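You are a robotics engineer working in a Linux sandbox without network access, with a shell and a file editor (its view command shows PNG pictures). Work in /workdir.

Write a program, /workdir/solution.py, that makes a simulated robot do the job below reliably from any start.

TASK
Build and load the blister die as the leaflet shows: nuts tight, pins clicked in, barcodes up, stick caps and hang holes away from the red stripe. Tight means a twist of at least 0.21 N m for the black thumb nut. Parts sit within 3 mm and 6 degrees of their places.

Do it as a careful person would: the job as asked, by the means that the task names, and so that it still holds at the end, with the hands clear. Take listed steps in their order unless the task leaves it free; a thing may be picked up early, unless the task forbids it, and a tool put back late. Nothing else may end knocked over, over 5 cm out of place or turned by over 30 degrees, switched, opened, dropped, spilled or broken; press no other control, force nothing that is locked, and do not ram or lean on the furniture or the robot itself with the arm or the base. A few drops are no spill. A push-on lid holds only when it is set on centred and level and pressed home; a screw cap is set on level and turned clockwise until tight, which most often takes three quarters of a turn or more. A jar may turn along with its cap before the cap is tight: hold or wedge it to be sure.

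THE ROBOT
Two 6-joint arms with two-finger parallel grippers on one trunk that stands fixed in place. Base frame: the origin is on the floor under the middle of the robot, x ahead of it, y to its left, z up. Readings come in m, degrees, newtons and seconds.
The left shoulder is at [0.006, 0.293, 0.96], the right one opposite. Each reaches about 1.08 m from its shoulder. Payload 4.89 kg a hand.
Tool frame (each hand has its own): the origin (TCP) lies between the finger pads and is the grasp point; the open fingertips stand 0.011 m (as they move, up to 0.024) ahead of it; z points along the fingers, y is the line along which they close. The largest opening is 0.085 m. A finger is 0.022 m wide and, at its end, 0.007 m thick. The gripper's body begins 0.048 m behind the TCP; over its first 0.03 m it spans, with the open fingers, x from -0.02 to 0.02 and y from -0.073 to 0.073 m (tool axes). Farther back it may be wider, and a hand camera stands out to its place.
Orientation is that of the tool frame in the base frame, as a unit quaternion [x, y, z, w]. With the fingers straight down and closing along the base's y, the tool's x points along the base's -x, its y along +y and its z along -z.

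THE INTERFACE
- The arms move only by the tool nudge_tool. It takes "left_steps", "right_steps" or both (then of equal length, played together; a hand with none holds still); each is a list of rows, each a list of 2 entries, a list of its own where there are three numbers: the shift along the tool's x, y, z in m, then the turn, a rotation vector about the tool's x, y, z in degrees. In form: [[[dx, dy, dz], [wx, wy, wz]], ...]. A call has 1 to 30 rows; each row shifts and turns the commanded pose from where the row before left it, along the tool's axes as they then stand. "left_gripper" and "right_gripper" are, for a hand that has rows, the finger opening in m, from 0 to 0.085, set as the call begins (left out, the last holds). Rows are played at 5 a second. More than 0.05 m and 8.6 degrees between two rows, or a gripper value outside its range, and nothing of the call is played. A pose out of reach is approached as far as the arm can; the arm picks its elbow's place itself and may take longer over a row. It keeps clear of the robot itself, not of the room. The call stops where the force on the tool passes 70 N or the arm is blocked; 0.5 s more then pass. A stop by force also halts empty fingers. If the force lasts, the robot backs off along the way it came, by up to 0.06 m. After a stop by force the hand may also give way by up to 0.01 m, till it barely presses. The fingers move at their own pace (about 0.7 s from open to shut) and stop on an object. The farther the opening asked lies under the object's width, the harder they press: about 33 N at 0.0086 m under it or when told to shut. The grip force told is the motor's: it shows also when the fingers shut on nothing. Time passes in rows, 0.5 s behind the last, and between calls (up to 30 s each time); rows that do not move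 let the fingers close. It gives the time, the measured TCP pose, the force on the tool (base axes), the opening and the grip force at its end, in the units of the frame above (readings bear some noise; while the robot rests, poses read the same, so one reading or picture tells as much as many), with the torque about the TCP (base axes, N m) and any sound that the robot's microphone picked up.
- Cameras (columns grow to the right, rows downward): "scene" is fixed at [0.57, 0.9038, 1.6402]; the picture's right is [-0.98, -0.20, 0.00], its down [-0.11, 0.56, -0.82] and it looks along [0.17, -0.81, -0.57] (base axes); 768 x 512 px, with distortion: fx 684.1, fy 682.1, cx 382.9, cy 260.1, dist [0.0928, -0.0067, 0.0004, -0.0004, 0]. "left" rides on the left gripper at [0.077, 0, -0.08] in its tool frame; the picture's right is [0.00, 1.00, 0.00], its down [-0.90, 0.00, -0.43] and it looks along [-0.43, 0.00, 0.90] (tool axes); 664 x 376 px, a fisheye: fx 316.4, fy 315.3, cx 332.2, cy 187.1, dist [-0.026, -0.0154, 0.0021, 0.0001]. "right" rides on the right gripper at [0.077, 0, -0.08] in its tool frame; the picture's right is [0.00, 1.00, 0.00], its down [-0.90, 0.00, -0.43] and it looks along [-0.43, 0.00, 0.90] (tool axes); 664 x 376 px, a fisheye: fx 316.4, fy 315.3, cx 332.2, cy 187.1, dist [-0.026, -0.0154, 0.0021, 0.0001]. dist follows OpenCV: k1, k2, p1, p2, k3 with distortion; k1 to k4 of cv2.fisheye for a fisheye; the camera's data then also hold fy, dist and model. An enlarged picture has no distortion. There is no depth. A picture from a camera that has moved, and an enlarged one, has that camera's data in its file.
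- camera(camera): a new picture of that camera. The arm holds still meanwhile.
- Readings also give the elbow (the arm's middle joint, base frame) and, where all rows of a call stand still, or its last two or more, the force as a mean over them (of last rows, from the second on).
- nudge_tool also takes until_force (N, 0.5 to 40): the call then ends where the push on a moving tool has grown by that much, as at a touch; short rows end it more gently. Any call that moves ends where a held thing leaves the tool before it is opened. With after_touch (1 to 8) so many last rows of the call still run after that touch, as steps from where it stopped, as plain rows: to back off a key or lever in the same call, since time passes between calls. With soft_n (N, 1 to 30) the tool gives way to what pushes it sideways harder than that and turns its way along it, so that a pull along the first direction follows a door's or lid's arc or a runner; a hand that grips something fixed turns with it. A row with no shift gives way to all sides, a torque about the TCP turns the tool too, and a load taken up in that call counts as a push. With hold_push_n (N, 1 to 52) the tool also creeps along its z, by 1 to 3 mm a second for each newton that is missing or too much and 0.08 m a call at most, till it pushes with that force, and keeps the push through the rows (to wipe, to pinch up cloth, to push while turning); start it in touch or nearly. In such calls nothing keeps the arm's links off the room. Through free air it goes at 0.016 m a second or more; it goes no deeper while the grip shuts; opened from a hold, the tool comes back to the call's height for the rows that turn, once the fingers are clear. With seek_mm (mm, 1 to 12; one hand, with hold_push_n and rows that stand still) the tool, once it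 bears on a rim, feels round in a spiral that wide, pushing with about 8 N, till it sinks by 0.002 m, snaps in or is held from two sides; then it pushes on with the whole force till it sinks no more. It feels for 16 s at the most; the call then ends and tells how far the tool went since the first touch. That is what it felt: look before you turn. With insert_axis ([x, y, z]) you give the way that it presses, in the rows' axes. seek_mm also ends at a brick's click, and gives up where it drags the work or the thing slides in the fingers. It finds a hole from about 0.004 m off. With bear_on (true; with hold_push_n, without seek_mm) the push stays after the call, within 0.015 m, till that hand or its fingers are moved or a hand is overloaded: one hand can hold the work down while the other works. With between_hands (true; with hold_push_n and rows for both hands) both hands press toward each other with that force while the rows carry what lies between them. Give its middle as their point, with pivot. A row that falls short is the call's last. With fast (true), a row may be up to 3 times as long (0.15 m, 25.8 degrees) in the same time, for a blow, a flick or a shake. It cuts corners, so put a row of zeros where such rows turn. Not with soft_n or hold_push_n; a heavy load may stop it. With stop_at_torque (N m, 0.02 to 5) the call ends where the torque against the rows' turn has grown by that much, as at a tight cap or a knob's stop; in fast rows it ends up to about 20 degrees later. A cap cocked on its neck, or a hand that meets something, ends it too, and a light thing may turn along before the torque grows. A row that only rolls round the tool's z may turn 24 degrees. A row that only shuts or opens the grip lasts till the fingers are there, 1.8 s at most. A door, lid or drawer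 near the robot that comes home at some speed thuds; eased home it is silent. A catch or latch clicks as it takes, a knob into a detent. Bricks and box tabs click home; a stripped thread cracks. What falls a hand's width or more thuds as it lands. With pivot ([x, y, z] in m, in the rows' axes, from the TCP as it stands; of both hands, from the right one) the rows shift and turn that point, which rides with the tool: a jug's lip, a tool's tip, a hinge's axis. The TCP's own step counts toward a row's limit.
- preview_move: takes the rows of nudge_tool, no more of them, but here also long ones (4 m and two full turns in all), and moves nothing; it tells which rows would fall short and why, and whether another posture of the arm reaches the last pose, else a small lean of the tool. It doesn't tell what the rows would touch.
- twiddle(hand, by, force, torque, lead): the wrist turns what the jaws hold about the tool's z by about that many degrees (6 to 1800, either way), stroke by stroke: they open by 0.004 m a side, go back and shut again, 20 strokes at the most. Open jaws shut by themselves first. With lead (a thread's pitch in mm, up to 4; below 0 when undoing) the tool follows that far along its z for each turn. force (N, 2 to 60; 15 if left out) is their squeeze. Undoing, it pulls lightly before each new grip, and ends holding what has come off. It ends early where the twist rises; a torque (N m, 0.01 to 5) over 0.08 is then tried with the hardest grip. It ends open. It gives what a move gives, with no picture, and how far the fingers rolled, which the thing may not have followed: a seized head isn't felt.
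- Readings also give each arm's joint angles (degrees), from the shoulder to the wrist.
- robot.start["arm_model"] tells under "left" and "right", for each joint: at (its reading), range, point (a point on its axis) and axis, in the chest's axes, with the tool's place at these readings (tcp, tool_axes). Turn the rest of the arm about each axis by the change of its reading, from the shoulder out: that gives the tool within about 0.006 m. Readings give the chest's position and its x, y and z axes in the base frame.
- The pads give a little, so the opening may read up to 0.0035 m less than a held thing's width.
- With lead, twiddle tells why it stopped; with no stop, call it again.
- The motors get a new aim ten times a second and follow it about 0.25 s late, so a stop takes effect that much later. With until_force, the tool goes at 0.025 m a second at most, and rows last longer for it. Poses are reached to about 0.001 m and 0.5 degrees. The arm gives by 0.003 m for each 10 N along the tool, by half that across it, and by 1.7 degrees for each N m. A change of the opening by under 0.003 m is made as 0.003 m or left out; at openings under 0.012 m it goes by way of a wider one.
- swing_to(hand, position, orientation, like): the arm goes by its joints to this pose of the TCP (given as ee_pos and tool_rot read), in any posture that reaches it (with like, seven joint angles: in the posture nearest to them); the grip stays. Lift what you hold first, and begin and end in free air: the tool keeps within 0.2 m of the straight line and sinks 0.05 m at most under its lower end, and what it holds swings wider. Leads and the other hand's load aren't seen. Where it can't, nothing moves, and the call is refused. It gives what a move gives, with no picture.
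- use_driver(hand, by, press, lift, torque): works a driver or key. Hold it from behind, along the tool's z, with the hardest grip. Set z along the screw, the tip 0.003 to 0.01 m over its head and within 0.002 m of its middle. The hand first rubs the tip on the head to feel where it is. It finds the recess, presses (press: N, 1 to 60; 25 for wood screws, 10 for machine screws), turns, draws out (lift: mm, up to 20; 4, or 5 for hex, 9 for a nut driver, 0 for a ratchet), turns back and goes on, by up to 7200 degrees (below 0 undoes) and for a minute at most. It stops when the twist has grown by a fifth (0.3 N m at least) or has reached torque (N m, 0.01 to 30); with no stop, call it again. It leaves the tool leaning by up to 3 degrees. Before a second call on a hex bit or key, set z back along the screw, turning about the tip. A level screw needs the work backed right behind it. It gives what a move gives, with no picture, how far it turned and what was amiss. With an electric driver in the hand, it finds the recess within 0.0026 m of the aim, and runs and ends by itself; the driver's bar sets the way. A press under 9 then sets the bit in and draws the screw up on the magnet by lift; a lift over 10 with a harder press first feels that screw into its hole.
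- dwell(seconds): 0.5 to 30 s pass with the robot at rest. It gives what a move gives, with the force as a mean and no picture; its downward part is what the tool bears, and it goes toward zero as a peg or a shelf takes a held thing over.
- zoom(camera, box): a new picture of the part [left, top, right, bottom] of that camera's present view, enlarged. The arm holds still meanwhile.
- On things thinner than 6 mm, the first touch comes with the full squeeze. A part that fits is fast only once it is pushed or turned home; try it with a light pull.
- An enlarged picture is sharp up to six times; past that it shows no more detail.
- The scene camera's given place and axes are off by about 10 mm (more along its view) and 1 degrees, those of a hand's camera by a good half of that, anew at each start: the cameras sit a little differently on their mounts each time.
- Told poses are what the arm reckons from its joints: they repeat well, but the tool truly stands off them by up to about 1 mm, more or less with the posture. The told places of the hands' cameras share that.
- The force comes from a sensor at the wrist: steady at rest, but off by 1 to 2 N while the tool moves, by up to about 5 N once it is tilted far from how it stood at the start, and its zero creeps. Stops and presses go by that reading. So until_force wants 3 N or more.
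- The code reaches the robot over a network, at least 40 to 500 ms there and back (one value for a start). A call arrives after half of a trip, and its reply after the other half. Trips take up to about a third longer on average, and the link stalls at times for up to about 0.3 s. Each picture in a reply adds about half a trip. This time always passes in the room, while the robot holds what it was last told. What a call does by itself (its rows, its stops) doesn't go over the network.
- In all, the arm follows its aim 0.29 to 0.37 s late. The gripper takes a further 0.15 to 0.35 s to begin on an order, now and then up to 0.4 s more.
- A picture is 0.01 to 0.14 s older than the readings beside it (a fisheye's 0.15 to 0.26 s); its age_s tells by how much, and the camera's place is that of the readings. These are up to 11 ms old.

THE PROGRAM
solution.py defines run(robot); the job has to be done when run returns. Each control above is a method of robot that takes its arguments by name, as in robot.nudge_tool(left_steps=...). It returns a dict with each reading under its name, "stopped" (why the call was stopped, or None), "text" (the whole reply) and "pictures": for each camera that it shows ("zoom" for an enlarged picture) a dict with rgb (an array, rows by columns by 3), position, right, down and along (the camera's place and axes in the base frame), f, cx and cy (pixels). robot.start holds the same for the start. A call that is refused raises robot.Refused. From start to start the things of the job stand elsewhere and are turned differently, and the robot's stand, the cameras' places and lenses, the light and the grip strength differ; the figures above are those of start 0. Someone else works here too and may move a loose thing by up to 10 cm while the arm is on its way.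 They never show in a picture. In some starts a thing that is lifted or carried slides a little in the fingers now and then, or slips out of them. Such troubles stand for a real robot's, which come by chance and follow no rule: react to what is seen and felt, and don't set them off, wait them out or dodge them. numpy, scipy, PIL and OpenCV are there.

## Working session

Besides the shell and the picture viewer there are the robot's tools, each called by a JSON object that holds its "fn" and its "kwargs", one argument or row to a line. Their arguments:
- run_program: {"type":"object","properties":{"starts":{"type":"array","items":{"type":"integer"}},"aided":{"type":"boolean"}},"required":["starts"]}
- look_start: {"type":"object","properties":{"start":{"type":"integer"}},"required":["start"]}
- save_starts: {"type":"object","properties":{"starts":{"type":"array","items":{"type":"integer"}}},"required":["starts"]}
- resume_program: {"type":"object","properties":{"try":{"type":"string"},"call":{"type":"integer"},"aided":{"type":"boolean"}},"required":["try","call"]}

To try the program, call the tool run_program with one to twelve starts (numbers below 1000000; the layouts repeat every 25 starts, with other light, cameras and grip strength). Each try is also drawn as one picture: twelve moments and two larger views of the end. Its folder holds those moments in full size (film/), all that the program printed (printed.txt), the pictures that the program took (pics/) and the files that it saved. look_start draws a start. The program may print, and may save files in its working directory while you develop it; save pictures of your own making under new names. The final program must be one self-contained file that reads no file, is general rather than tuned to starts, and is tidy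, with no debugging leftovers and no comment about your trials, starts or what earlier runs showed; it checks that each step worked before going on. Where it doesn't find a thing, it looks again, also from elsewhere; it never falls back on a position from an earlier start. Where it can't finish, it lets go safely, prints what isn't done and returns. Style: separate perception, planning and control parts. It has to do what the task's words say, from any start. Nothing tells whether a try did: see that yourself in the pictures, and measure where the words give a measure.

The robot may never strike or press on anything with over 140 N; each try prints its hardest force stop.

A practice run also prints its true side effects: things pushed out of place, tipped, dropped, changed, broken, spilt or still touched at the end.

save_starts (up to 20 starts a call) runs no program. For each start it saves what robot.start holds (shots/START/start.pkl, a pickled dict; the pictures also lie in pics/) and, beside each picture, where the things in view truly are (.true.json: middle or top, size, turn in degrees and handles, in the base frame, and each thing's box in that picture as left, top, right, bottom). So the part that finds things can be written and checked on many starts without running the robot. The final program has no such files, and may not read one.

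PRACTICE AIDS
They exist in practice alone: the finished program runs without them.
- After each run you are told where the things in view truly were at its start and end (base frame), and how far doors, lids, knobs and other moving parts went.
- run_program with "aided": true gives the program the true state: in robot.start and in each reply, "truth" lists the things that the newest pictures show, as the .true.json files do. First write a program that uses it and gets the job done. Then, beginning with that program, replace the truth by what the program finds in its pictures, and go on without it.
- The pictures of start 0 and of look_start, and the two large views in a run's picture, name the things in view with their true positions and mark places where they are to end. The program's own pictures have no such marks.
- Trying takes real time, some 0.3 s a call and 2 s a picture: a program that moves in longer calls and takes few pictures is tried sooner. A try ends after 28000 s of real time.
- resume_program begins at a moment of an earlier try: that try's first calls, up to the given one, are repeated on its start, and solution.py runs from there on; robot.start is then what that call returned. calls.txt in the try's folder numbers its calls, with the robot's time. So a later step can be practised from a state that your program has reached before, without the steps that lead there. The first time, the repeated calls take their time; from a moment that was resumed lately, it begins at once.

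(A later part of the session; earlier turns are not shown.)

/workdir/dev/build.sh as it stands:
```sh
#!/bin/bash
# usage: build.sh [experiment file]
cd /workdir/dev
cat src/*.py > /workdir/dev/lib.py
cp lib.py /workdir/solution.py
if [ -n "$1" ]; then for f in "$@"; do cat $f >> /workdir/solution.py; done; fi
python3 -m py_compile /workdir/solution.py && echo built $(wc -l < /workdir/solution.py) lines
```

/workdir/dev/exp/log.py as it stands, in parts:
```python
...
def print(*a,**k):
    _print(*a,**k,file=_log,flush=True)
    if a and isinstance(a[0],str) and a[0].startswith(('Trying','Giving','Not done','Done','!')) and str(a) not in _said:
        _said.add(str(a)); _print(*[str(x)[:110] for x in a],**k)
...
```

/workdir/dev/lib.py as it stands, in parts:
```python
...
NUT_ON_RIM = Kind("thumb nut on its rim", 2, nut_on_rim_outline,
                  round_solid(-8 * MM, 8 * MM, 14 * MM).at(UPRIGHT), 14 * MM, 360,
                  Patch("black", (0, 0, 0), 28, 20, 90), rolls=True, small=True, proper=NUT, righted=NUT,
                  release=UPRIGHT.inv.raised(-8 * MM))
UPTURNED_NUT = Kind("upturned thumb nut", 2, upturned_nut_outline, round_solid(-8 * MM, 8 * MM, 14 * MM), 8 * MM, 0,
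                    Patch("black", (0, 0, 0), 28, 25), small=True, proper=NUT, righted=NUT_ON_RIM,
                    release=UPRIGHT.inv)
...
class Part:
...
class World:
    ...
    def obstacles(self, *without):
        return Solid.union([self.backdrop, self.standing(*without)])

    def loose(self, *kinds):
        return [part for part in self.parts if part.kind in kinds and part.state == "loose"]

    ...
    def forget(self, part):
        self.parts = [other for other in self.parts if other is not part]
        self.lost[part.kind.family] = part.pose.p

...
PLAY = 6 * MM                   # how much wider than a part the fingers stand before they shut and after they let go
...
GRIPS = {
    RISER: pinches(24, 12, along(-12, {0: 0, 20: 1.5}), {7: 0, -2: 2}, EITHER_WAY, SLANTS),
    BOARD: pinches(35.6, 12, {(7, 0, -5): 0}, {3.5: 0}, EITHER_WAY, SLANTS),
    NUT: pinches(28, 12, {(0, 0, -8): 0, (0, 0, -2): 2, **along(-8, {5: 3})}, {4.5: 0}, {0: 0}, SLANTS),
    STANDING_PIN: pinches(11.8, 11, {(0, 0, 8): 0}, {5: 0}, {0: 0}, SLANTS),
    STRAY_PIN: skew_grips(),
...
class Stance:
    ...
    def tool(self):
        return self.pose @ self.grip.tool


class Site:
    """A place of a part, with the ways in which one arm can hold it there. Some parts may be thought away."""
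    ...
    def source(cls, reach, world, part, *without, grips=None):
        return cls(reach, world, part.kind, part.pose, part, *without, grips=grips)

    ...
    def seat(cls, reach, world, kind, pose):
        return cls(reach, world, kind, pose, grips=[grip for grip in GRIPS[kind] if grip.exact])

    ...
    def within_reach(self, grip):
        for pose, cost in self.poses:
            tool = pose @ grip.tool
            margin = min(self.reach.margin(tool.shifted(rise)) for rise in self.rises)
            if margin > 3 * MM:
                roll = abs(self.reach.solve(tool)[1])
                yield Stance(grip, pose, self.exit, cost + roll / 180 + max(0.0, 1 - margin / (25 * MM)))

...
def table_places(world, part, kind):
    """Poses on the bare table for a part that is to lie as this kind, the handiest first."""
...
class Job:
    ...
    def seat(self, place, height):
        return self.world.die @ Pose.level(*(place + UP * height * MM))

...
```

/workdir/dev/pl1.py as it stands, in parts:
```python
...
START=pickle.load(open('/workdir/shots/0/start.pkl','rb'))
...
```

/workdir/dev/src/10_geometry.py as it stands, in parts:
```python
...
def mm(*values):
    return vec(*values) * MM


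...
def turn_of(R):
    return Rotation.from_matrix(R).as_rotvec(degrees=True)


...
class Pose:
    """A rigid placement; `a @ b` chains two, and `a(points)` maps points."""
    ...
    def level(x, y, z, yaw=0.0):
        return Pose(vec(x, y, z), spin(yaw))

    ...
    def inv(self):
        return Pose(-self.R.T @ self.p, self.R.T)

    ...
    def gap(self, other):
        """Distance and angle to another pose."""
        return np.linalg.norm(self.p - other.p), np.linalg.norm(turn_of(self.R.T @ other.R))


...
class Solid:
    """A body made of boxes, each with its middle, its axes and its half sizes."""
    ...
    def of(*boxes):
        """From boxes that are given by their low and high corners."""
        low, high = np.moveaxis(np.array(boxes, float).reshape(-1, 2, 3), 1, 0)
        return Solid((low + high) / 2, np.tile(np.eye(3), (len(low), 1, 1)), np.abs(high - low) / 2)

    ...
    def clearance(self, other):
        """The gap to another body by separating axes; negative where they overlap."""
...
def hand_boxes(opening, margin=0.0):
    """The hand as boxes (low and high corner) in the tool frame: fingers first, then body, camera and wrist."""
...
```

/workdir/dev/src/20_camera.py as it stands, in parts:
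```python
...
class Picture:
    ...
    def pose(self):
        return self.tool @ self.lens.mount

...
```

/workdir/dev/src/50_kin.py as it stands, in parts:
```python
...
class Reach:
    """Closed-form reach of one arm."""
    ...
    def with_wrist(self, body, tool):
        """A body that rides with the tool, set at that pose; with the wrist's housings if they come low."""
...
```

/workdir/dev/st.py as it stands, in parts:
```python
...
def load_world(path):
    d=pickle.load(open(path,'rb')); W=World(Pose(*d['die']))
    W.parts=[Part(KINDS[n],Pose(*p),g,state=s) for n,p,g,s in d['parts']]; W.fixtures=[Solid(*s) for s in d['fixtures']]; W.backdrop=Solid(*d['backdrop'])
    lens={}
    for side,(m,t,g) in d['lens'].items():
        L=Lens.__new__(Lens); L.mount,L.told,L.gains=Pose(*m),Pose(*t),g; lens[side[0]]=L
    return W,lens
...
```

```bash
cd /workdir/dev; cat src/75_handling.py src/80_job.py
```

```text
# ----------------------------------------------------------------------------
# Control: carrying parts
# ----------------------------------------------------------------------------

class Carrier:
    """Takes parts up, carries them and sets them down."""
    PROBES = [(0, 0), (1.6, 0), (-1.6, 0), (0, 1.6), (0, -1.6), (3.2, 0), (-3.2, 0)]

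    def __init__(self, bench, scout):
        self.bench, self.scout = bench, scout

    @property
    def world(self):
        return self.bench.world

    @property
    def arm(self):
        return self.bench.arm

    def fetch(self, kind, *goals):
        """Gets a part into the right hand so that it can be set at one of the goals."""
        reaches, kinds = self.bench.reaches, [kind] + [STRAY_PIN] * (kind is PIN)
        upset = [other for other in UPSET_KINDS if other.family is kind]
        if not self.world.loose(*kinds, *upset):
            self.scout.search(kind)
        for _ in range(12):
            if self.world.loose(*upset):
                self.turn_over(self.world.loose(*upset)[0])
                continue
            if not self.world.loose(*kinds):
                raise Trouble(f"a {kind.name} has gone missing")
            targets = [Site.seat(reaches[0], self.world, kind, goal) for goal in goals]
            errand = plan_errand(reaches, self.world, self.world.loose(*kinds), targets)
            if errand is None:
                self.scout.confirm(*self.world.loose_round(self.world.loose(*kinds)))
                raise OutOfReach(f"no {kind.name} can be reached")
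            if self.take(*errand):
                if errand[1] in targets:
                    return
                self.lay_down().failed.clear()
        raise OutOfReach(f"no {kind.name} could be taken")

    def turn_over(self, part):
        """Gives an upset part a quarter turn toward the way it should lie."""
        kind = part.kind
        self.fetch(kind, *(pose @ kind.release for pose in islice(table_places(self.world, part, kind.righted), 60)))
        pose = self.touch_down()
        self.bench.load.part.kind = kind.righted
        self.let_go((pose @ kind.release.inv).levelled, "loose", back=10 * MM).failed.clear()

    def clear_round_die(self):
        """Moves the parts away that the built die would keep the hands from."""
        for _ in range(8):
            errand = plan_rescue(self.bench.reaches, self.world)
            if errand is None:
                return
            if self.take(*errand):
                self.lay_down().failed.clear()

    def line_up(self, part, target):
        """Hovers over a part and looks again till the plan to take it to `target` holds; None if it no longer does."""
        for looks in range(5):
            transfer = plan_transfer(Site.source(target.reach, self.world, part), target, part.failed)
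            if transfer is None:
                return None
            above = transfer.pick.tool.raised(HOVER)
            distance, angle = above.gap(self.arm.aim)
            if looks and distance < 15 * MM and angle < 25:
                return transfer.pick
            if not self.bench.try_travel(above, transfer.pick.grip.width + PLAY, [transfer.pick.tool]):
                part.failed.append(transfer.pick.grip)
                return None
            if not self.scout.inspect(part):
                return None
        return None

    def take(self, part, target):
        """Takes a part in a grip that gets it to `target`; returns False if it has to be planned anew."""
        self.bench.use(self.bench.right if target.reach is self.bench.right.reach else self.bench.left)
        stance = self.line_up(part, target)
        if stance is None:
            return False
        arm, tool, grip, seen = self.arm, stance.tool, stance.grip, part.pose
        arm.move(tool.raised(HOVER - 10 * MM), opening=grip.width + PLAY)
        arm.settle(tool.raised(LAST_LOOK), 0.5 * MM)
        if not self.scout.inspect(part):
            return False
        if part.pose.gap(seen)[0] > 2.5 * MM or part.pose.gap(seen)[1] > 10:
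            arm.rise(HOVER - LAST_LOOK)
            return False
        part.failed.append(grip)
        self.shut_on(part, stance)
        place = stance.pose.p + part.pose.p - seen.p + UP * (arm.pose.p[2] - tool.p[2]) * grip.grounded
        held = replace(grip.tool.inv, p=arm.pose.inv(place) * vec(1, 0, 1) + grip.tool.inv.p * vec(0, 1, 0))
        origin = stance.pose.shifted(stance.exit * vec(1, 1, 0))
        self.bench.load, part.state = Load(part, grip, held, origin, target), "held"
        if stance.exit.any():
            arm.move(arm.aim.raised(stance.exit[2]), arm.aim.shifted(stance.exit), speed=0.03)
        arm.rise(HOVER)
        self.check_load()
        return True

    def shut_on(self, part, stance):
        arm, grip = self.arm, stance.grip
        arm.feel_down(stance.tool.raised(-1.5 * MM * grip.grounded), 5.0)
        if arm.pose.p[2] > stance.tool.p[2] + 2.5 * MM:
            raise Trouble(f"the fingers met something beside a {part.kind.name}")
        arm.set_fingers(grip.shut)
        if not arm.holds() or grip.exact and abs(arm.opening - grip.width) > max(4 * MM, grip.width / 7):
            arm.set_fingers(grip.width + PLAY)
            self.scout.miss(part)
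            raise Trouble(f"the fingers didn't shut on a {part.kind.name} as they should")

    def check_load(self):
        if not self.arm.holds():
            raise Trouble(f"a {self.bench.load.part.kind.name} has slipped out of the fingers")

    def gauge_load(self):
        """Looks how the load sits in the fingers. A lying pin is too small for that, and is felt into its hole."""
        load, kind = self.bench.load, self.bench.load.part.kind
        if load.grip.exact and kind is not PIN:
            picture = self.bench.close_look(kind, self.arm.aim @ load.held)
            squeeze = self.arm.opening / load.grip.width if kind is BLISTER else 1.0
            load.held = picture.tool.inv @ fit_load(picture, kind, picture.tool @ load.held, squeeze)

    def carry(self, height):
        """Brings the load to `height` over its target; returns its pose there and the tool's."""
        load = self.bench.load
        for stance in islice(load.target.stances(load.grip), 5):
            if self.bench.try_travel(stance.tool.raised(height + 15 * MM), beyond=[stance.tool]):
                self.check_load()
                self.gauge_load()
                tool = stance.pose @ load.held.inv
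                self.arm.settle(tool.raised(height))
                self.check_load()
                return stance.pose, tool
        raise Trouble(f"there is no clear way for a {load.part.kind.name}")

    def find_hole(self, tool, entry, inside):
        """Lowers a pin from `entry` above a pose, and a little beside it, till it gets within `inside` of it."""
        across = tool.R[:, 1]
        ahead = cross(across, UP)
        for x, y in self.PROBES:
            aim = tool.shifted((x * ahead + y * across) * MM)
            if x or y:
                self.arm.move(self.arm.aim.at_height(tool.p[2] + entry), speed=0.05)
                self.arm.settle(aim.raised(entry))
            height = self.arm.feel_down(aim, 4.0, speed=0.015)
            self.check_load()
            if height < inside:
                return True
        return False

    def let_go(self, pose, state, back=0.0):
        """Opens the fingers, notes the part at `pose`, draws back so far and rises to the hover above it."""
        load = self.bench.load
        self.arm.set_fingers(load.grip.width + PLAY)
        load.part.pose, load.part.state, self.bench.load = pose, state, None
        if back:
            self.arm.move(self.arm.aim.backed(back), speed=0.02)
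        self.arm.rise(HOVER)
        return load.part

    def touch_down(self):
        """Brings the load to its target and lowers it till it stands there; returns its pose."""
        load = self.bench.load
        pose, tool = self.carry(25 * MM)
        if load.target.kind is STANDING_PIN:
            self.find_hole(tool, 11 * MM, 5 * MM)
        elif self.arm.feel_down(tool, 4.0) > 9 * MM:
            raise Trouble(f"something lies where a {load.part.kind.name} is to be laid down")
        return pose

    def lay_down(self):
        """Sets the load down at its target as a loose part."""
        pose, load = self.touch_down(), self.bench.load
        load.part.kind = load.target.kind
        return self.let_go(pose.levelled, "loose")

    def recover(self):
        """After trouble: puts back what the hand still holds, or frees the hand and looks for what it has lost."""
        arm, load = self.arm, self.bench.load
        arm.play([], rest=2)
        if load and arm.holds():
            arm.rise(max(0.0, min(HOVER, TABLE + 0.13 - arm.aim.p[2])))
            aimed_at = load.target.pose.p
            load.target = Site(arm.reach, self.world, load.part.kind, load.origin, load.part)
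            self.lay_down()
            if self.bench.face(aimed_at):
                self.world.observe(arm.look(), PLAIN_KINDS)
            return
        if arm.pressing:
            arm.set_fingers(arm.opening + PLAY)
        self.bench.load = None
        if load:
            load.part.pose = arm.pose @ load.held
            self.scout.miss(load.part)
        elif self.world:
            arm.rise(max(0.0, min(HOVER, TABLE + 0.13 - arm.aim.p[2])))
            self.world.observe(arm.look(), PLAIN_KINDS)

    def free_hand(self):
        """Leaves the hand empty, if need be by setting its load down on whatever lies below."""
        with suppress(Trouble):
            self.recover()
        if load := self.bench.load:
            self.arm.feel_down(self.arm.aim.at_height(TABLE), 4.0)
            self.let_go(self.arm.pose @ load.held, "loose")


# ----------------------------------------------------------------------------
# The job
# ----------------------------------------------------------------------------

class Job:
    """The leaflet's steps. The pins lie flat, so each is first stood in the rack and then taken from above."""
    ATTEMPTS = 8
    TIGHT, LEAD = 0.24, 1.25 * MM
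    GIVE = mm(0.25, 0.25, 0.6)  # how far the arm's aim is moved for each newton that is to change

    def __init__(self, robot):
        self.bench = Bench(robot)
        self.scout = Scout(self.bench)
        self.carrier = Carrier(self.bench, self.scout)
        self.arm = self.bench.right

    @property
    def world(self):
        return self.bench.world

    def seat(self, place, height):
        return self.world.die @ Pose.level(*(place + UP * height * MM))

    def steps(self):
        """Each step's name, its method and its place on the die."""
        groups = [("riser bar", self.set_riser, STUDS), ("nest board", self.set_board, [mm(0, 0, 0)]),
                  ("thumb nut", self.screw_on_nut, STUDS), ("guide pin", self.click_in_pin, PIN_HOLES),
                  ("blister", self.load_blister, NESTS), ("glue stick", self.load_stick, NESTS),
                  ("card", self.load_card, NESTS)]
        return [(f"{name} {n} of {len(places)}", method, place)
                for name, method, places in groups for n, place in enumerate(places, 1)]

    def work(self):
        """Does the steps in their order till one fails; returns the names of those that aren't done."""
        steps = self.steps()
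        if self.persist(self.scout.survey):
            for wanted in range(1, PIN.count + 1):
                if not self.persist(self.rack_pins, wanted):
                    break
            self.persist(self.carrier.clear_round_die)
            while steps and self.persist(*steps[0][1:]):
                steps.pop(0)
        return [name for name, _, _ in steps]

    def persist(self, action, *arguments):
        """Repeats an action till it has worked; returns whether it has. Either way the hand ends empty."""
        for attempt in range(self.ATTEMPTS):
            try:
                if attempt:
                    self.carrier.recover()
                action(*arguments)
                return True
            except OutOfReach as trouble:
                print("Giving up:", trouble)
                break
            except Trouble as trouble:
                print("Trying again:", trouble)
        with suppress(Trouble):
            self.carrier.free_hand()
        return False

    def seated(self, kind, seat):
        """The part that is at a seat already, from an earlier attempt or because it has slipped in; or None."""
        self.bench.use(self.arm)
        for part in self.world.parts:
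            if part.kind is kind and np.linalg.norm((part.pose.p - seat.p)[:2]) < 3 * MM and part.state == "home":
                return part
        part = Part(kind, seat, state="home")
        if kind.family in self.world.lost and self.world.missing(kind) > 0 and self.scout.sits(part):
            self.world.parts.append(part)
            return part
        return None

    def rack_pins(self, wanted):
        """Stands pins in the rack till so many stand there or in the board, and none lies astray."""
        while sum(part.kind is STANDING_PIN for part in self.world.parts) < wanted or self.world.loose(STRAY_PIN):
            if self.world.loose(PIN, STRAY_PIN):
                self.rack_pin()
            else:
                self.scout.search(PIN)

    def rack_pin(self):
        taken = Solid.union(part.solid for part in self.world.loose(STANDING_PIN))
        holes = [hole for hole in self.world.die(RACK_HOLES) if taken.distance(hole) > 5 * MM]
        self.carrier.fetch(PIN, *(Pose(hole + UP * 3.5 * MM, UPRIGHT.R) for hole in holes))
        pose, tool = self.carrier.carry(7 * MM)
        if not self.carrier.find_hole(tool, 7 * MM, 2 * MM):
            raise Trouble("a guide pin doesn't find its hole in the rack")
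        self.bench.load.part.kind = STANDING_PIN
        pin = self.carrier.let_go(Pose.level(*pose.raised(-3.5 * MM).p), "loose")
        pin.failed.clear()
        self.scout.confirm(pin)

    def thread_on(self, kind, seat, entry):
        """Lowers a part over the studs."""
        self.carrier.fetch(kind, seat)
        _, tool = self.carrier.carry(entry + 3 * MM)
        for _ in range(3):
            height = self.arm.feel_down(tool.raised(-2 * MM), 8.0)
            self.carrier.check_load()
            if height < 5 * MM:
                return self.carrier.let_go(seat, "home")
            self.arm.seek(10.0, 4 * MM)
        raise Trouble(f"a {kind.name} doesn't go over the studs")

    def set_riser(self, stud):
        seat = self.seat(stud, 24)
        self.scout.confirm(self.seated(RISER, seat) or self.thread_on(RISER, seat, 45 * MM))

    def set_board(self, middle):
        seat = self.seat(middle, 34)
        self.scout.confirm(self.seated(BOARD, seat) or self.thread_on(BOARD, seat, 21 * MM))

    def screw_on_nut(self, stud):
        start, seat = self.seat(stud, 57.6), self.seat(stud, 50)
        self.tighten(self.seated(NUT, start) or self.start_nut(start), seat)

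    def start_nut(self, start):
        """Sets a nut on the top of its stud."""
        self.carrier.fetch(NUT, start.raised(3.4 * MM))
        _, tool = self.carrier.carry(3 * MM)
        if self.arm.feel_down(tool.raised(-6 * MM), 5.0) > 4.5 * MM:
            self.arm.seek(6.0, 3 * MM)
        self.carrier.check_load()
        return self.carrier.let_go(start, "home")

    def tighten(self, nut, seat):
        """Runs a nut down in long, light strokes, then draws it up in small steps with a hard grip."""
        arm, light, hard = self.arm, 25 * MM, 16 * MM
        grip = pinch(mm(0, 0, -8), 4.5 * MM, 28 * MM, 0, 0)
        self.bench.travel((nut.pose @ grip).raised(HOVER), 28 * MM + PLAY)
        arm.settle((nut.pose @ grip).raised(17 * MM))
        if arm.feel_down(nut.pose @ grip, 5.0) > 5 * MM:
            raise Trouble("the fingers don't get round a thumb nut")
        for stroke in range(16):
            self.regrip(nut, light, 150)
            sink = min(self.LEAD * 300 / 360, arm.aim.p[2] - (seat @ grip).p[2])
            resists = arm.roll(300, sink, stop_at_torque=0.08)
            nut.pose = nut.pose.at_height(arm.aim.p[2] - grip.p[2])
            if (resists or stroke > 11) and self.draw_up(self.regrip(nut, hard, 100)):
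                break
        else:
            raise Trouble("a thumb nut doesn't get tight")
        arm.set_fingers(28 * MM + PLAY)
        nut.pose = seat
        arm.rise(HOVER)

    def regrip(self, nut, shut, roll):
        """Opens, turns the wrist back to this roll and shuts again; returns the twist read with open fingers."""
        self.arm.set_fingers(28 * MM + PLAY)
        self.arm.roll(self.arm.reach.solve(self.arm.aim)[1] - roll, rest=4)
        idle = self.arm.twist
        self.arm.set_fingers(shut)
        if not self.arm.pressing or self.arm.opening < 25.5 * MM:
            self.arm.set_fingers(28 * MM + PLAY)
            self.scout.miss(nut)
            raise Trouble("a thumb nut isn't on its stud")
        return idle

    def draw_up(self, idle):
        """Turns on in small steps till the readings add up to a twist well over that of a tight nut."""
        excess = 0.0
        for _ in range(40):
            self.arm.roll(3.0, rest=1)
            excess += max(0.0, self.arm.twist - idle - self.TIGHT)
            if excess > 0.2:
                return True
        return False

    def click_in_pin(self, hole):
        seat = self.seat(hole, 34)
        self.arm.sounds.clear()
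        pin = self.seated(STANDING_PIN, seat) or self.start_pin(seat)
        if not self.arm.heard("snap"):
            self.press_home(pin)
        self.scout.confirm(pin)

    def start_pin(self, seat):
        """Sets a pin in its hole in the board, and works it in as far as the grip can."""
        self.rack_pins(1 + sum(part.kind is STANDING_PIN and part.state == "home" for part in self.world.parts))
        self.carrier.fetch(STANDING_PIN, seat)
        _, tool = self.carrier.carry(10.5 * MM)
        if not self.carrier.find_hole(tool, 10.5 * MM, 7.2 * MM):
            raise Trouble("a guide pin doesn't find its hole in the board")
        self.work_in(seat, tool, 20.0)
        return self.carrier.let_go(seat, "home")

    def press_home(self, pin):
        """Presses on a pin's tip with the shut fingers. One that jams is noted as loose, to be set in anew."""
        arm, stance = self.arm, Site.source(self.arm.reach, self.world, pin, grips=PRESSES).first_stance()
        if stance is None:
            raise OutOfReach("a guide pin can't be pressed")
        tool = stance.tool
        self.bench.travel(tool.raised(30 * MM), 0.0)
        arm.settle(tool.raised(9 * MM))
        touch = arm.feel_down(tool.raised(-4 * MM), 4.0, speed=0.012) - 4 * MM
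        height = self.work_in(pin.pose, tool, 45.0)
        arm.move(arm.aim.at_height(tool.p[2] + 20 * MM), speed=0.05)
        arm.move(tool.raised(HOVER), opening=30 * MM, speed=0.1, rest=2)
        if not arm.heard("snap") and abs(touch) > 1.2 * MM:
            self.scout.confirm(pin)
            pin.pose, pin.state = pin.pose.raised(max(0.0, height)), "loose"
            raise Trouble("a guide pin doesn't click in")

    def work_in(self, seat, tool, hardest):
        """Pushes a pin harder and harder till it clicks; returns how far above `tool` the hand ends.

        Twisting to and fro takes most of the friction off the push. The arm bends sideways as it pushes, which
        would cock the pin, so its aim follows the side force."""
        arm, grip = self.arm, Pose.level(*seat.p).inv @ tool
        place = (arm.aim @ grip.inv).p
        for push, angle in zip(np.linspace(10.0, hardest, 12), cycle((20, -20))):
            if arm.heard("snap") or arm.pose.p[2] < tool.p[2] - 2.5 * MM:
                break
            place = place + np.clip((arm.force - arm.idle - UP * push) * self.GIVE, -6 * MM, 6 * MM)
            arm.play(arm.rows(arm.aim, [Pose.level(*place, angle) @ grip], 0.1), rest=2)
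        arm.move(arm.pose, rest=1)
        return arm.pose.p[2] - tool.p[2]

    def lay_in(self, kind, seat, clear, drop):
        """Lowers a light part from `clear` above its seat and lets it go from `drop` above it."""
        self.carrier.fetch(kind, seat.raised(drop))
        _, tool = self.carrier.carry(clear - drop)
        if self.arm.feel_down(tool, 3.0) > 3 * MM:
            raise Trouble(f"a {kind.name} doesn't go into its nest")
        return self.carrier.let_go(seat, "home")

    def load_blister(self, nest):
        seat = self.seat(nest, 35)
        self.scout.confirm(self.seated(BLISTER, seat) or self.lay_in(BLISTER, seat, 34 * MM, 7 * MM))

    def load_stick(self, nest):
        seat = self.seat(nest, 16.5)
        self.scout.confirm(self.seated(STICK, seat) or self.lay_in(STICK, seat, 40 * MM, 24 * MM))

    def load_card(self, nest):
        seat = self.seat(nest, 35.8)
        self.scout.confirm(self.seated(CARD, seat) or self.lay_in(CARD, seat, 22 * MM, 6 * MM))


def run(robot):
    job = Job(robot)
    undone = job.work()
    if job.world:
        job.persist(job.bench.park)
    print("Not done: " + ", ".join(undone) if undone else "Done: the die is built and loaded.")
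```

```bash
cd /workdir/dev; cat t16.py; cat dry.py; cat st.py; cat exp/dbg.py exp/log.py; cat bad.sh
```

```text
from st import *
from pl1 import START
import time,copy
R=[Reach(START,'right'),Reach(START,'left')]
def fmt(P): return f'{(P.p*1000).round(1)} {turn_of(P.R).round(1)}'
for run,st,fam,where,pics in (('025_start62','t0451',RISER,(-142,392),['053','054','055','087','088','089','090','091']),('025_start85','t0781',NUT,(-173,161),['095','096','097','138','139','140','141','142'])):
    for n in pics:
        W,lens=load_world(f'/workdir/runs/{run}/{st}.st')
        for q in W.loose(fam): W.forget(q)
        p=pics_of('/workdir/runs/'+run,lens)[0] if 0 else load(glob.glob(f'/workdir/runs/{run}/{n}*')[0],lens[glob.glob(f'/workdir/runs/{run}/{n}*')[0].split('/')[-1][4]])
        t=time.time(); out=[]
        for k in [fam]+[k for k in UPSET_KINDS if k.family is fam]:
            out+=[f'{k.name[:9]} {(W.die.inv(q.pose.p)*1000).round()} {q.credit:.2f}' for q in W.find(p,k)]
        print(run[-2:],n,out,f'{time.time()-t:.1f}s')
W,lens=load_world('/workdir/runs/025_start62/t0451.st')
for n in ('063','064','065','075'):
    p=load(glob.glob(f'/workdir/runs/025_start62/{n}*')[0],lens['r']); P=Pose(*p.extra['pose']); print(n,fmt(P.inv@fit_load(p,RISER,P,1.0)))
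for run,st,k,at in (('025_start62','t0451',TIPPED_RISER,(-164,408,12,57)),('025_start85','t0781',UPTURNED_NUT,(-213,141,-4,0)),('025_start85','t0781',NUT_ON_RIM,(-213,141,2,40))):
    W,lens=load_world(f'/workdir/runs/{run}/{st}.st')
    for q in W.loose(k.family): W.forget(q)
    part=Part(k,W.die@Pose.level(*mm(*at[:3]),at[3])); W.parts.append(part); t=time.time()
    for n in range(3):
        tg=[Site.seat(R[0],W,k,P@k.release) for P in islice(table_places(W,part,k.righted),60)]
        e=plan_errand(R,W,[part],tg)
        if not e: print(k.name,'none'); break
        tr=plan_transfer(Site.source(e[1].reach,W,part),e[1]); s=e[1].stance(tr.pick.grip)
        print(k.name,e[1] in tg,(W.die.inv(e[1].pose.p)*1000).round(),f'cost {tr.cost:.1f} lean {tr.pick.tool.lean:.0f} {s.tool.lean:.0f} {time.time()-t:.1f}s',fmt(s.pose@k.release.inv))
        if e[1] in tg: break
        part.pose=e[1].pose
"""Kinematic dry run of the whole job on truth layouts, with perception stubbed out."""
from pl1 import *
import copy,random,traceback
class Fake:
    class Refused(Exception): pass
    def __init__(s):
        s.start=START; s.t=0; s.width=None; s.twist=0; s.calls=0; s.snap=False
        s.P={k:Pose(np.array(START[k+'_ee_pos']),Rotation.from_quat(START[k+'_tool_rot']).as_matrix()) for k in ('left','right')}; s.o={k:0.085 for k in s.P}; s.g={k:0 for k in s.P}
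    def nudge_tool(s,**k):
        side='left' if 'left_steps' in k else 'right'; rows=k[side+'_steps']; assert 1<=len(rows)<=30
        for d,w in rows:
            assert np.linalg.norm(d)<=0.05 and (np.linalg.norm(w)<=8.6 or np.linalg.norm(w[:2])<1e-3 and abs(w[2])<=24),(d,w)
            s.P[side]=s.P[side]@Pose(np.array(d),turn(np.array(w)))
            if s.job.world and s.job.bench.arm.side==side:
                b=s.job.bench; gap=Solid.of(*hand_boxes(s.o[side])).at(s.P[side]).clearance(Solid.union([b.world.table,b.world.obstacles(*[p for p in b.world.parts if p.solid.distance(s.P[side].p)<0.03])]))
                if gap<-0.002: s.hits.append((round(s.t),round(gap*1000)))
        if side+'_gripper' in k:
            o=k[side+'_gripper']
            if s.width and o<s.width: s.o[side],s.g[side]=s.width,30
            else: s.o[side],s.g[side]=o,0
        s.t+=0.2*len(rows)+0.9; s.calls+=1
        if s.g[side] and s.job.bench.load and random.random()<s.slip: s.g[side]=0; s.o[side]=0.001; s.width=None; s.drop(s.job.bench.load.part)
        r=dict(START,time=s.t,stopped=None,text='heard: snap' if s.o[side]==0 else '')
        for q in s.P:
            r[q+'_ee_pos']=s.P[q].p; r[q+'_tool_rot']=Rotation.from_matrix(s.P[q].R).as_quat(); r[q+'_grip_width']=s.o[q]; r[q+'_finger_force']=s.g[q]; r[q+'_ft_torque']=[0,0,0.5*(s.g[q]>0)]
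        return r
    def drop(s,part):
        L=s.job.bench.load; kind=part.kind
        if kind.family is PIN and random.random()<0.7:
            p=(s.job.arm.pose@L.held).p if s.job.bench.arm is s.job.arm else L.origin.p; a=heading(random.uniform(0,360))
            q=s.job.world.pin_at(vec(*p[:2],s.job.world.standing().top(vec(*p[:2],0.8))+0.006),a); s.hidden.append(q); print('   drop at',(s.job.world.die.inv(q.pose.p)*1000).round(),q.kind.name)
        else: s.hidden.append(Part(kind,L.origin.levelled))
    def preview_move(s,**k): return dict(text='every row is in reach')
def dry(seed,slip=0.0):
    random.seed(seed); r=Fake(); r.slip=slip; r.hidden=[]; r.hits=[]; job=r.job=Job(r)
    def survey(): job.bench.left.move(job.bench.parking(job.bench.left)); W=job.bench.world=truth_world(seed%25); n=Part(NUT,W.die@Pose.level(-0.1,-0.3,0.004)); n.pose=next(table_places(W,n,NUT)); W.parts+=[n]*W.missing(NUT)
    job.scout.survey=survey
    Arm.look=lambda a,points=None: type('P',(),dict(tool=a.pose,pose=a.pose@a.lens.mount,f=1000))()
    def refit(W,p,part): return Fit(part.pose,float(part in W.parts),1.0)
    World.refit=refit; lib.fit_load=lambda p,k,pose,sq: pose
    def observe(W,p,k): W.parts+=r.hidden; r.hidden.clear()
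    World.observe=observe; World.unexplained_brass=lambda W,p: []
    def shut(c,part,stance,f=_shut): r.width=stance.grip.width; f(c,part,stance)
    def regrip(j,*a,f=_regrip): r.width=0.0275; return f(j,*a)
    def let_go(c,*a,f=_let): r.width=None; return f(c,*a)
    def tighten(j,*a,f=_tight): f(j,*a); r.width=None
    Carrier.shut_on,Job.regrip,Carrier.let_go,Job.tighten=shut,regrip,let_go,tighten
    def lay(c,f=_lay):
        L=c.bench.load
        if L.part.kind.family is not PIN: r.moved.append((L.part.kind.name[-5:],*(c.world.die.inv(L.origin.p)*1000).round()[:2].astype(int).tolist(),*(c.world.die.inv(L.target.pose.p)*1000).round()[:2].astype(int).tolist()))
        return f(c)
    Carrier.lay_down=lay; r.moved=[]
    t0=time.time(); undone=job.work(); job.persist(job.bench.park)
    print(seed,'undone',undone[:1],f'sim {r.t:.0f}s calls {r.calls} cpu {time.time()-t0:.0f}s hits',r.hits[:6],[m for m in r.moved if m[0]!='board'],flush=True)
_lay=Carrier.lay_down
_shut,_regrip,_let,_tight=Carrier.shut_on,Job.regrip,Carrier.let_go,Job.tighten
if __name__=='__main__':
    for s in map(int,sys.argv[2:]): dry(s,float(sys.argv[1]))
from ev1 import *
KINDS={k.name:k for k in LOOSE_KINDS+UPSET_KINDS+[STANDING_PIN,STRAY_PIN]}
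def load_world(path):
    d=pickle.load(open(path,'rb')); W=World(Pose(*d['die']))
    W.parts=[Part(KINDS[n],Pose(*p),g,state=s) for n,p,g,s in d['parts']]; W.fixtures=[Solid(*s) for s in d['fixtures']]; W.backdrop=Solid(*d['backdrop'])
    lens={}
    for side,(m,t,g) in d['lens'].items():
        L=Lens.__new__(Lens); L.mount,L.told,L.gains=Pose(*m),Pose(*t),g; lens[side[0]]=L
    return W,lens
def pics_of(d,lens,pat='*'):
    return [load(f,lens[f.split('/')[-1][4]]) for f in sorted(glob.glob(f'{d}/[0-9][0-9][0-9]_{pat}.pk'))]
def crop(p,point,size=120,out=240):
    u,v=p.project(point); return cv2.resize(cv2.getRectSubPix(p.rgb,(size,size),(float(u),float(v))),(out,out),interpolation=cv2.INTER_CUBIC)

import pickle, time, glob
np.set_printoptions(precision=4, suppress=True, linewidth=200)
def keep(pic, name, **extra):
    ok, buf = cv2.imencode('.jpg', pic.rgb[..., ::-1], [cv2.IMWRITE_JPEG_QUALITY, 98, cv2.IMWRITE_JPEG_SAMPLING_FACTOR, cv2.IMWRITE_JPEG_SAMPLING_FACTOR_444])
    pickle.dump(dict(png=buf, f=pic.f, centre=pic.centre, tool=(pic.tool.p, pic.tool.R), told=(pic.lens.told.p, pic.lens.told.R), mount=(pic.lens.mount.p, pic.lens.mount.R), gains=pic.lens.gains, opening=pic.opening, **extra), open(name + '.pk', 'wb'))
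    return pic
def extra_text(reply):
    return [l for l in reply['text'].split('\n') if l.strip() and not l.startswith(('time', 'left', 'right', 'chest', 'truth', 'stops so far'))]
def state(arm, tag='', ref=None):
    ref = ref or arm.aim
    d = (arm.pose.p - ref.p)*1000
    print(f"{tag} t={arm.reply['time']} d={d.round(1)} r={turn_of(arm.pose.R@ref.R.T).round(1)} w={arm.opening*1000:.1f} g={arm.read('finger_force')} F={arm.force} T={arm.read('ft_torque')}", extra_text(arm.reply) or '')
KINDS={k.name:k for k in LOOSE_KINDS+UPSET_KINDS+[STANDING_PIN,STRAY_PIN]}
def now(b): return max(b.right.reply["time"],b.left.reply["time"])
def dump_state(b, name='state'):
    W=b.world; P=lambda p:(p.p,p.R); S=lambda s:(s.middles,s.axes,s.halves)
    d=dict(die=P(W.die), parts=[(p.kind.name,P(p.pose),p.grain,p.state) for p in W.parts], fixtures=[S(s) for s in W.fixtures], backdrop=S(W.backdrop), lost={k.name:v for k,v in W.lost.items()},
           lens={a.side:(P(a.lens.mount),P(a.lens.told),a.lens.gains) for a in (b.right,b.left)}, arm=b.arm.side, time=LAST_T[0] or now(b))
    pickle.dump(d,open(name+'.st','wb'))
LAST_T=[0]
def load_state(b, path):
    d=pickle.load(open(path,'rb')); W=b.world=World(Pose(*d['die']))
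    W.parts=[Part(KINDS[n],Pose(*p),g,state=s) for n,p,g,s in d['parts']]; W.fixtures=[Solid(*s) for s in d['fixtures']]; W.backdrop=Solid(*d['backdrop'])
    W.lost={KINDS[k]:v for k,v in d.get('lost',{}).items()}
    for a in (b.right,b.left):
        m,t,g=d['lens'][a.side]; a.lens.mount,a.lens.told,a.lens.gains=Pose(*m),Pose(*t),g
    b.arm=getattr(b,d['arm'])
_look=Arm.look; _n=[0]; TAG=['p']; EXTRA={}
def _logged_look(self, points=None):
    p=_look(self,points); _n[0]+=1
    keep(p, f'{_n[0]:03d}_{self.side[0]}_{TAG[0]}',**EXTRA); return p
Arm.look=_logged_look
_close=Bench.close_look
def _close_look(b,kind,pose):
    EXTRA.update(kind=kind.name,pose=(pose.p,pose.R))
    try: return _close(b,kind,pose)
    finally: EXTRA.clear()
Bench.close_look=_close_look
def find_state(robot):
    t=robot.start['time']; p=np.array(robot.start['right_ee_pos']); best=None
    for f in sorted(glob.glob('/workdir/runs/*/*.st'),reverse=True):
        d=pickle.load(open(f,'rb')); tt=d.get('time') or -9
        if abs(tt-t)<1.5 and (best is None or abs(tt-t)<best[0]-0.01): best=(abs(tt-t),f)
    print('! state',best); return best[1]
def begin(robot,path=None):
    if robot.start['time']<1:
        j=Job(robot); j.scout.survey(); j.bench.use(j.arm); return j
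    then=robot.start; robot.start=pickle.load(open('/workdir/shots/0/start.pkl','rb')); j=Job(robot); robot.start=then
    for a in (j.bench.right,j.bench.left): a.reply=then; a.aim=a.pose
    load_state(j.bench,path or find_state(robot)); return j
def fmt(P): return f'{(P.p*1000).round(1)} {turn_of(P.R).round(1)}'

import sys, builtins, traceback
_log=open('log.txt','w'); _print=builtins.print; _said=set()
def print(*a,**k):
    _print(*a,**k,file=_log,flush=True)
    if a and isinstance(a[0],str) and a[0].startswith(('Trying','Giving','Not done','Done','!')) and str(a) not in _said:
        _said.add(str(a)); _print(*[str(x)[:110] for x in a],**k)
def wrap_method(cls,name,before=None,after=None):
    f=getattr(cls,name)
    def g(self,*a,**k):
        if before: before(self,*a,**k)
        r=f(self,*a,**k)
        if after: after(self,r,*a,**k)
        return r
    setattr(cls,name,g)
def _call(self,reply,control,**k):
    if control!='nudge_tool': return
    LAST_T[0]=reply['time']
    ex=[l[:90] for l in extra_text(reply) if 'as much as was asked' not in l and 'amount asked' not in l]
    if ex: print(f"    [{reply['time']}] w={reply[self.side+'_grip_width']*1000:.1f} g={reply[self.side+'_finger_force']}",ex)
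wrap_method(Arm,'call',after=_call)
def brief(arm,tag,ref):
    d=(arm.pose.p-ref.p)*1000
    print(f"  {tag} t={arm.reply['time']} d={d.round(1)} r={turn_of(arm.pose.R@ref.R.T).round(1)} w={arm.opening*1000:.1f} g={arm.read('finger_force')} F={arm.force}")
REF=[None]; B=[None]
wrap_method(Bench,'__init__',after=lambda b,r,*a: B.__setitem__(0,b))
def D(p): return (B[0].world.die.inv(p)*1000).round()
wrap_method(Arm,'feel_down',after=lambda s,r,tool,*a,**k: (REF.__setitem__(0,tool),brief(s,'feel',tool)))
wrap_method(Arm,'seek',after=lambda s,r,*a,**k: brief(s,'seek',REF[0]))
wrap_method(Arm,'can_follow',after=lambda s,r,*a,**k: r or print('  preview says no',s.reply['time']))
_move=Arm.move
def _logged_move(self,*w,**k):
    try: return _move(self,*w,**k)
    except Trouble as t: print('  move trouble',t,fmt(w[-1].inv@self.pose),self.reply['time']); raise
Arm.move=_logged_move
def _take0(c,part,stance):
    print(f"take {part.kind.name} {c.arm.side} t={c.arm.reply['time']} pic={_n[0]} at {D(part.pose.p)} yaw {part.pose.yaw:.0f} lean {stance.tool.lean:.0f} w {stance.grip.width*1000:.1f} cost {stance.grip.cost:.1f}+{stance.cost:.1f}",'exit' if stance.exit.any() else '')
wrap_method(Carrier,'shut_on',before=_take0)
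wrap_method(Arm,'set_fingers',after=lambda a,r,o: a.read('finger_force')>0.7 and o!=25*MM and o!=16*MM and print(f"  shut w={a.opening*1000:.1f} g={a.read('finger_force')}"))
wrap_method(Carrier,'take',after=lambda c,r,*a: r or print('  take: plan anew',c.arm.reply['time'],_n[0]))
_fit_load=fit_load
def fit_load(picture,kind,pose,squeeze):
    r=_fit_load(picture,kind,pose,squeeze)
    if r is not pose: print('  ! load slid',_n[0],kind.name,fmt(pose.inv@r))
    return r
_refit=World.refit; LOGFIT=[None]
def _logged_refit(W,picture,part):
    f=_refit(W,picture,part)
    if LOGFIT[0] is part:
        d=part.pose.inv@f.pose; print(f'  seen {_n[0]} {part.kind.name} {(d.p*1000).round(1)} {d.yaw:.1f} ({f.share:.2f} {f.sight:.2f})')
    return f
World.refit=_logged_refit
for _m in ('sits','inspect'): wrap_method(Scout,_m,before=lambda s,part: LOGFIT.__setitem__(0,part),after=lambda s,r,part: LOGFIT.__setitem__(0,None))
TW=[]
wrap_method(Arm,'roll',after=lambda a,r,angle,*x,**k: TW.append(int(round(a.twist*100))) if angle==3.0 else None)
wrap_method(Job,'draw_up',before=lambda j,idle: TW.clear(),after=lambda j,r,idle: print('  draw_up',r,idle,TW,'z',round((j.arm.pose.p[2]-0.752)*1000,1)))
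wrap_method(Job,'regrip',after=lambda j,r,*a: print('  regrip',round(j.arm.opening*1000,1),j.arm.read('finger_force'),'z',round((j.arm.pose.p[2]-0.752)*1000,1)))
PRESS=[False,None]
wrap_method(Job,'work_in',before=lambda j,s,t,h: (PRESS.__setitem__(0,[]),PRESS.__setitem__(1,t)),after=lambda j,r,*p: (print('  push','held' if p[2]<30 else 'top',' '.join(PRESS[0]),round(r*1000,1),j.arm.heard('snap')),PRESS.__setitem__(0,False)))
wrap_method(Arm,'play',after=lambda a,r,poses,*x,**k: PRESS[0].append('%.1f[%.0f %.0f %.0f]'%((a.pose.p[2]-PRESS[1].p[2])*1000,*(a.force-a.idle))) if PRESS[0] is not False else None)
def _persist(j,r,action,*a):
    if j.world: dump_state(j.bench,f"t{int(now(j.bench)):04d}")
    print('=',action.__name__,r,now(j.bench),'pic',_n[0])
wrap_method(Job,'persist',after=_persist)
wrap_method(Scout,'survey',after=lambda s,r: (dump_state(s.bench,'survey'),print('! survey' if any(s.world.missing(k) for k in LOOSE_KINDS) else 'survey',s.world.die.p,{k.name:s.world.missing(k) for k in LOOSE_KINDS if s.world.missing(k)})))
wrap_method(Scout,'search',before=lambda s,k: print('search',k.name,'pic',_n[0]))
wrap_method(Scout,'scan',after=lambda s,r,k,l: print('  scan',k.name,r,'pic',_n[0],now(s.bench)))
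wrap_method(Scout,'examine',before=lambda s,l: print('  examine',D(l[0]),'pic',_n[0]))
wrap_method(World,'pin_at',after=lambda W,r,m,a: print('  pin_at',D(m),a.round(2),r.kind.name))
wrap_method(World,'forget',before=lambda W,p: print('  forget',p.kind.name,p.state,D(p.pose.p),'pic',_n[0]))
wrap_method(World,'add',before=lambda W,p: LAST_T[0]>150 and print('  add',p.kind.name,D(p.pose.p),round(p.pose.yaw),'pic',_n[0]))
wrap_method(Carrier,'lay_down',before=lambda c: print('lay down at',D(c.bench.load.target.pose.p)))
wrap_method(Carrier,'recover',before=lambda c: print('recover',c.arm.side,c.world and D(c.arm.pose.p),'load' if c.bench.load else '',c.arm.pressing))
#!/bin/bash
# prints the steps with trouble
for d in "$@"; do echo == $d; cut -c1-${W:-150} /workdir/runs/$d/log.txt | grep -v "regrip" | awk '/^=/{ if (bad) printf "%s", buf $0 "\n"; buf=""; bad=0; next} {buf=buf $0 "\n"} /Trying|Giving|preview|search|forget|slid|trouble/{bad=1} END{if (bad) printf "%s", buf}' | sed 's/; the commanded pose.*//' | grep -v "${X:-NOTHING}" | head -${N:-40}; done
```

```bash
cd /workdir/dev; ./build.sh >/dev/null; cat > t17.py <<'E'
from st import *
from pl1 import START
import time
R=[Reach(START,'right'),Reach(START,'left')]
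def fmt(P): return f'{(P.p*1000).round(1)} {turn_of(P.R).round(1)}'
for run,st,k,at in (('025_start85','t0781',UPTURNED_NUT,(-213,141,-4,0)),('025_start85','t0781',NUT_ON_RIM,(-213,141,2,40)),('025_start85','t0781',UPTURNED_NUT,(-150,-200,-4,0))):
    W,lens=load_world(f'/workdir/runs/{run}/{st}.st')
    for q in W.loose(k.family): W.forget(q)
    part=Part(k,W.die@Pose.level(*mm(*at[:3]),at[3])); W.parts.append(part); t=time.time()
    print(k.name,part.pose.p, W.obstacles(part).clearance(part.solid))
    for g in GRIPS[k][:3]:
        for r in R:
            s=Site.source(r,W,part); hand=Solid.of(*hand_boxes(g.width+PLAY))
            c=list(s.within_reach(g)); print(' src',round(g.tool.lean),len(c),[round(s.gap(hand,x)*1000) for x in c], [round(r.with_wrist(hand,x.tool).clearance(W.table)*1000) for x in c][:3])
        for P in list(islice(table_places(W,part,k.righted),60))[::29]:
            s=Site.seat(R[0],W,k,P@k.release); c=list(s.within_reach(g)); print(' dst',(W.die.inv(P.p)*1000).round(),len(c),[round(s.gap(hand,x)*1000) for x in c],[round(x.tool.lean) for x in c][:1],[round(R[0].with_wrist(hand,x.tool).clearance(W.table)*1000) for x in c][:3])
E
python t17.py
```

```text
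upturned thumb nut [ 0.5921 -0.1604  0.748 ] 0.02481999999999997
 src 36 29 [21, 16, 16, 17, 18, 17, 16, 15, 15, -4, -4, 10, -1, -10, -12, 3, 15, 17, 18, 17, 14, 16, 19, 25, 30, 30, 30, 30, 27] [4, 4, 4]
 src 36 23 [21, 16, 16, 17, 18, 17, 16, 15, 3, 15, 15, 17, 18, 17, 14, 16, 19, 25, 30, 30, 30, 30, 27] [4, 4, 4]
 dst [-150.  200.    2.] 26 [0, 0, 0, 0, 0, 0, 0, 0, 0, 0, 0, 0, 0, 0, 0, 0, 0, 0, 0, 0, 0, 0, 0, 0, 0, 0] [54] [-2, -2, -2]
 dst [-150.  225.    2.] 24 [0, 0, 0, 0, 0, 0, 0, 0, 0, 0, 0, 0, 0, 0, 0, 0, 0, 0, 0, 0, 0, 0, 0, 0] [54] [-2, -2, -2]
 dst [-175.  200.    2.] 29 [0, 0, 0, 0, 0, 0, 0, 0, 0, 0, 0, 0, 0, 0, 0, 0, 0, 0, 0, 0, 0, 0, 0, 0, 0, 0, 0, 0, 0] [54] [-2, -2, -2]
 src 32 29 [21, 16, 15, 17, 18, 17, 16, 18, 18, 5, 5, 14, 6, -4, -5, 3, 18, 17, 18, 17, 14, 16, 19, 25, 30, 30, 30, 30, 27] [4, 4, 4]
 src 32 25 [21, 16, 15, 17, 18, 17, 16, 18, 18, -5, 3, 17, 18, 17, 18, 17, 14, 16, 19, 25, 30, 30, 30, 30, 27] [4, 4, 4]
 dst [-150.  200.    2.] 23 [0, 0, 0, 0, 0, 0, 0, 0, 0, 0, 0, 0, 0, 0, 0, 0, 0, 0, 0, 0, 0, 0, 0] [58] [-2, -2, -2]
 dst [-150.  225.    2.] 23 [0, 0, 0, 0, 0, 0, 0, 0, 0, 0, 0, 0, 0, 0, 0, 0, 0, 0, 0, 0, 0, 0, 0] [58] [-2, -2, -2]
 dst [-175.  200.    2.] 27 [0, 0, 0, 0, 0, 0, 0, 0, 0, 0, 0, 0, 0, 0, 0, 0, 0, 0, 0, 0, 0, 0, 0, 0, 0, 0, 0] [58] [-2, -2, -2]
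 src 39 29 [21, 16, 17, 17, 18, 17, 15, 13, 8, -9, -9, 6, -6, -16, -18, 3, 14, 17, 18, 17, 15, 16, 19, 26, 30, 30, 30, 30, 27] [4, 4, 4]
 src 39 22 [21, 16, 17, 17, 18, 17, 15, 13, 13, 14, 17, 18, 17, 15, 16, 19, 26, 30, 30, 30, 30, 27] [4, 4, 4]
 dst [-150.  200.    2.] 28 [0, 0, 0, 0, 0, 0, 0, 0, 0, 0, 0, 0, 0, 0, 0, 0, 0, 0, 0, 0, 0, 0, 0, 0, 0, 0, 0, 0] [51] [-2, -2, -2]
 dst [-150.  225.    2.] 26 [0, 0, 0, 0, 0, 0, 0, 0, 0, 0, 0, 0, 0, 0, 0, 0, 0, 0, 0, 0, 0, 0, 0, 0, 0, 0] [51] [-2, -2, -2]
 dst [-175.  200.    2.] 29 [0, 0, 0, 0, 0, 0, 0, 0, 0, 0, 0, 0, 0, 0, 0, 0, 0, 0, 0, 0, 0, 0, 0, 0, 0, 0, 0, 0, 0] [51] [-2, -2, -2]
thumb nut on its rim [ 0.5921 -0.1604  0.754 ] 0.03
 src 36 1 [17] [10]
 src 36 1 [17] [10]
 dst [-150.  200.    4.] 26 [0, 0, 0, 0, 0, 0, 0, 0, 0, 0, 0, 0, 0, 0, 0, 0, 0, 0, 0, 0, 0, 0, 0, 0, 0, 0] [54] [-8, -8, -8]
 dst [-150.  300.    4.] 21 [0, 0, 0, 0, 0, 0, 0, 0, 0, 0, 0, 0, 0, 0, 0, 0, 0, 0, 0, 0, 0] [54] [-8, -8, -8]
 dst [-100.  350.    4.] 18 [0, 0, 0, 0, 0, 0, 0, 0, 0, 0, 0, 0, 0, 0, 0, 0, 0, 0] [54] [-8, -8, -8]
 src 32 1 [17] [10]
 src 32 1 [17] [10]
 dst [-150.  200.    4.] 23 [0, 0, 0, 0, 0, 0, 0, 0, 0, 0, 0, 0, 0, 0, 0, 0, 0, 0, 0, 0, 0, 0, 0] [58] [-8, -8, -8]
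 dst [-150.  300.    4.] 20 [0, 0, 0, 0, 0, 0, 0, 0, 0, 0, 0, 0, 0, 0, 0, 0, 0, 0, 0, 0] [58] [-8, -8, -8]
 dst [-100.  350.    4.] 17 [0, 0, 0, 0, 0, 0, 0, 0, 0, 0, 0, 0, 0, 0, 0, 0, 0] [58] [-8, -8, -8]
 src 39 1 [17] [10]
 src 39 1 [17] [10]
 dst [-150.  200.    4.] 28 [0, 0, 0, 0, 0, 0, 0, 0, 0, 0, 0, 0, 0, 0, 0, 0, 0, 0, 0, 0, 0, 0, 0, 0, 0, 0, 0, 0] [51] [-8, -8, -8]
 dst [-150.  300.    4.] 22 [0, 0, 0, 0, 0, 0, 0, 0, 0, 0, 0, 0, 0, 0, 0, 0, 0, 0, 0, 0, 0, 0] [51] [-8, -8, -8]
 dst [-100.  350.    4.] 18 [0, 0, 0, 0, 0, 0, 0, 0, 0, 0, 0, 0, 0, 0, 0, 0, 0, 0] [51] [-8, -8, -8]
upturned thumb nut [ 0.656  -0.5013  0.748 ] -0.01599999999999146
 src 36 28 [-18, -18, -18, -20, -24, -27, -27, -24, -24, -27, -27, -27, -25, -18, -17, -18, -18, -23, -27, -27, -24, -24, -27, -27, -27, -25, -20, -18] [4, 4, 4]
 src 36 0 [] []
 dst [-150. -250.    2.] 29 [0, 0, 0, 0, 0, 0, 0, 0, 0, 0, 0, 0, 0, 0, 0, 0, 0, 0, 0, 0, 0, 0, 0, 0, 0, 0, 0, 0, 0] [54] [-2, -2, -2]
 dst [-100. -250.    2.] 28 [0, 0, 0, 0, 0, 0, 0, 0, 0, 0, 0, 0, 0, 0, 0, 0, 0, 0, 0, 0, 0, 0, 0, 0, 0, 0, 0, 0] [54] [-2, -2, -2]
 dst [-100. -275.    2.] 27 [0, 0, 0, 0, 0, 0, 0, 0, 0, 0, 0, 0, 0, 0, 0, 0, 0, 0, 0, 0, 0, 0, 0, 0, 0, 0, 0] [54] [-2, -2, -2]
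 src 32 28 [-18, -18, -18, -19, -23, -27, -27, -24, -24, -27, -27, -27, -25, -18, -17, -18, -18, -23, -27, -27, -24, -23, -27, -27, -27, -25, -20, -18] [4, 4, 4]
 src 32 0 [] []
 dst [-150. -250.    2.] 29 [0, 0, 0, 0, 0, 0, 0, 0, 0, 0, 0, 0, 0, 0, 0, 0, 0, 0, 0, 0, 0, 0, 0, 0, 0, 0, 0, 0, 0] [58] [-2, -2, -2]
 dst [-100. -250.    2.] 24 [0, 0, 0, 0, 0, 0, 0, 0, 0, 0, 0, 0, 0, 0, 0, 0, 0, 0, 0, 0, 0, 0, 0, 0] [58] [-2, -2, -2]
 dst [-100. -275.    2.] 24 [0, 0, 0, 0, 0, 0, 0, 0, 0, 0, 0, 0, 0, 0, 0, 0, 0, 0, 0, 0, 0, 0, 0, 0] [58] [-2, -2, -2]
 src 39 28 [-17, -17, -17, -20, -25, -27, -27, -24, -23, -27, -27, -27, -26, -17, -17, -17, -22, -26, -27, -27, -24, -24, -27, -27, -27, -25, -20, -17] [4, 4, 4]
 src 39 0 [] []
 dst [-150. -250.    2.] 29 [0, 0, 0, 0, 0, 0, 0, 0, 0, 0, 0, 0, 0, 0, 0, 0, 0, 0, 0, 0, 0, 0, 0, 0, 0, 0, 0, 0, 0] [51] [-2, -2, -2]
 dst [-100. -250.    2.] 28 [0, 0, 0, 0, 0, 0, 0, 0, 0, 0, 0, 0, 0, 0, 0, 0, 0, 0, 0, 0, 0, 0, 0, 0, 0, 0, 0, 0] [51] [-2, -2, -2]
 dst [-100. -275.    2.] 29 [0, 0, 0, 0, 0, 0, 0, 0, 0, 0, 0, 0, 0, 0, 0, 0, 0, 0, 0, 0, 0, 0, 0, 0, 0, 0, 0, 0, 0] [51] [-2, -2, -2]
```

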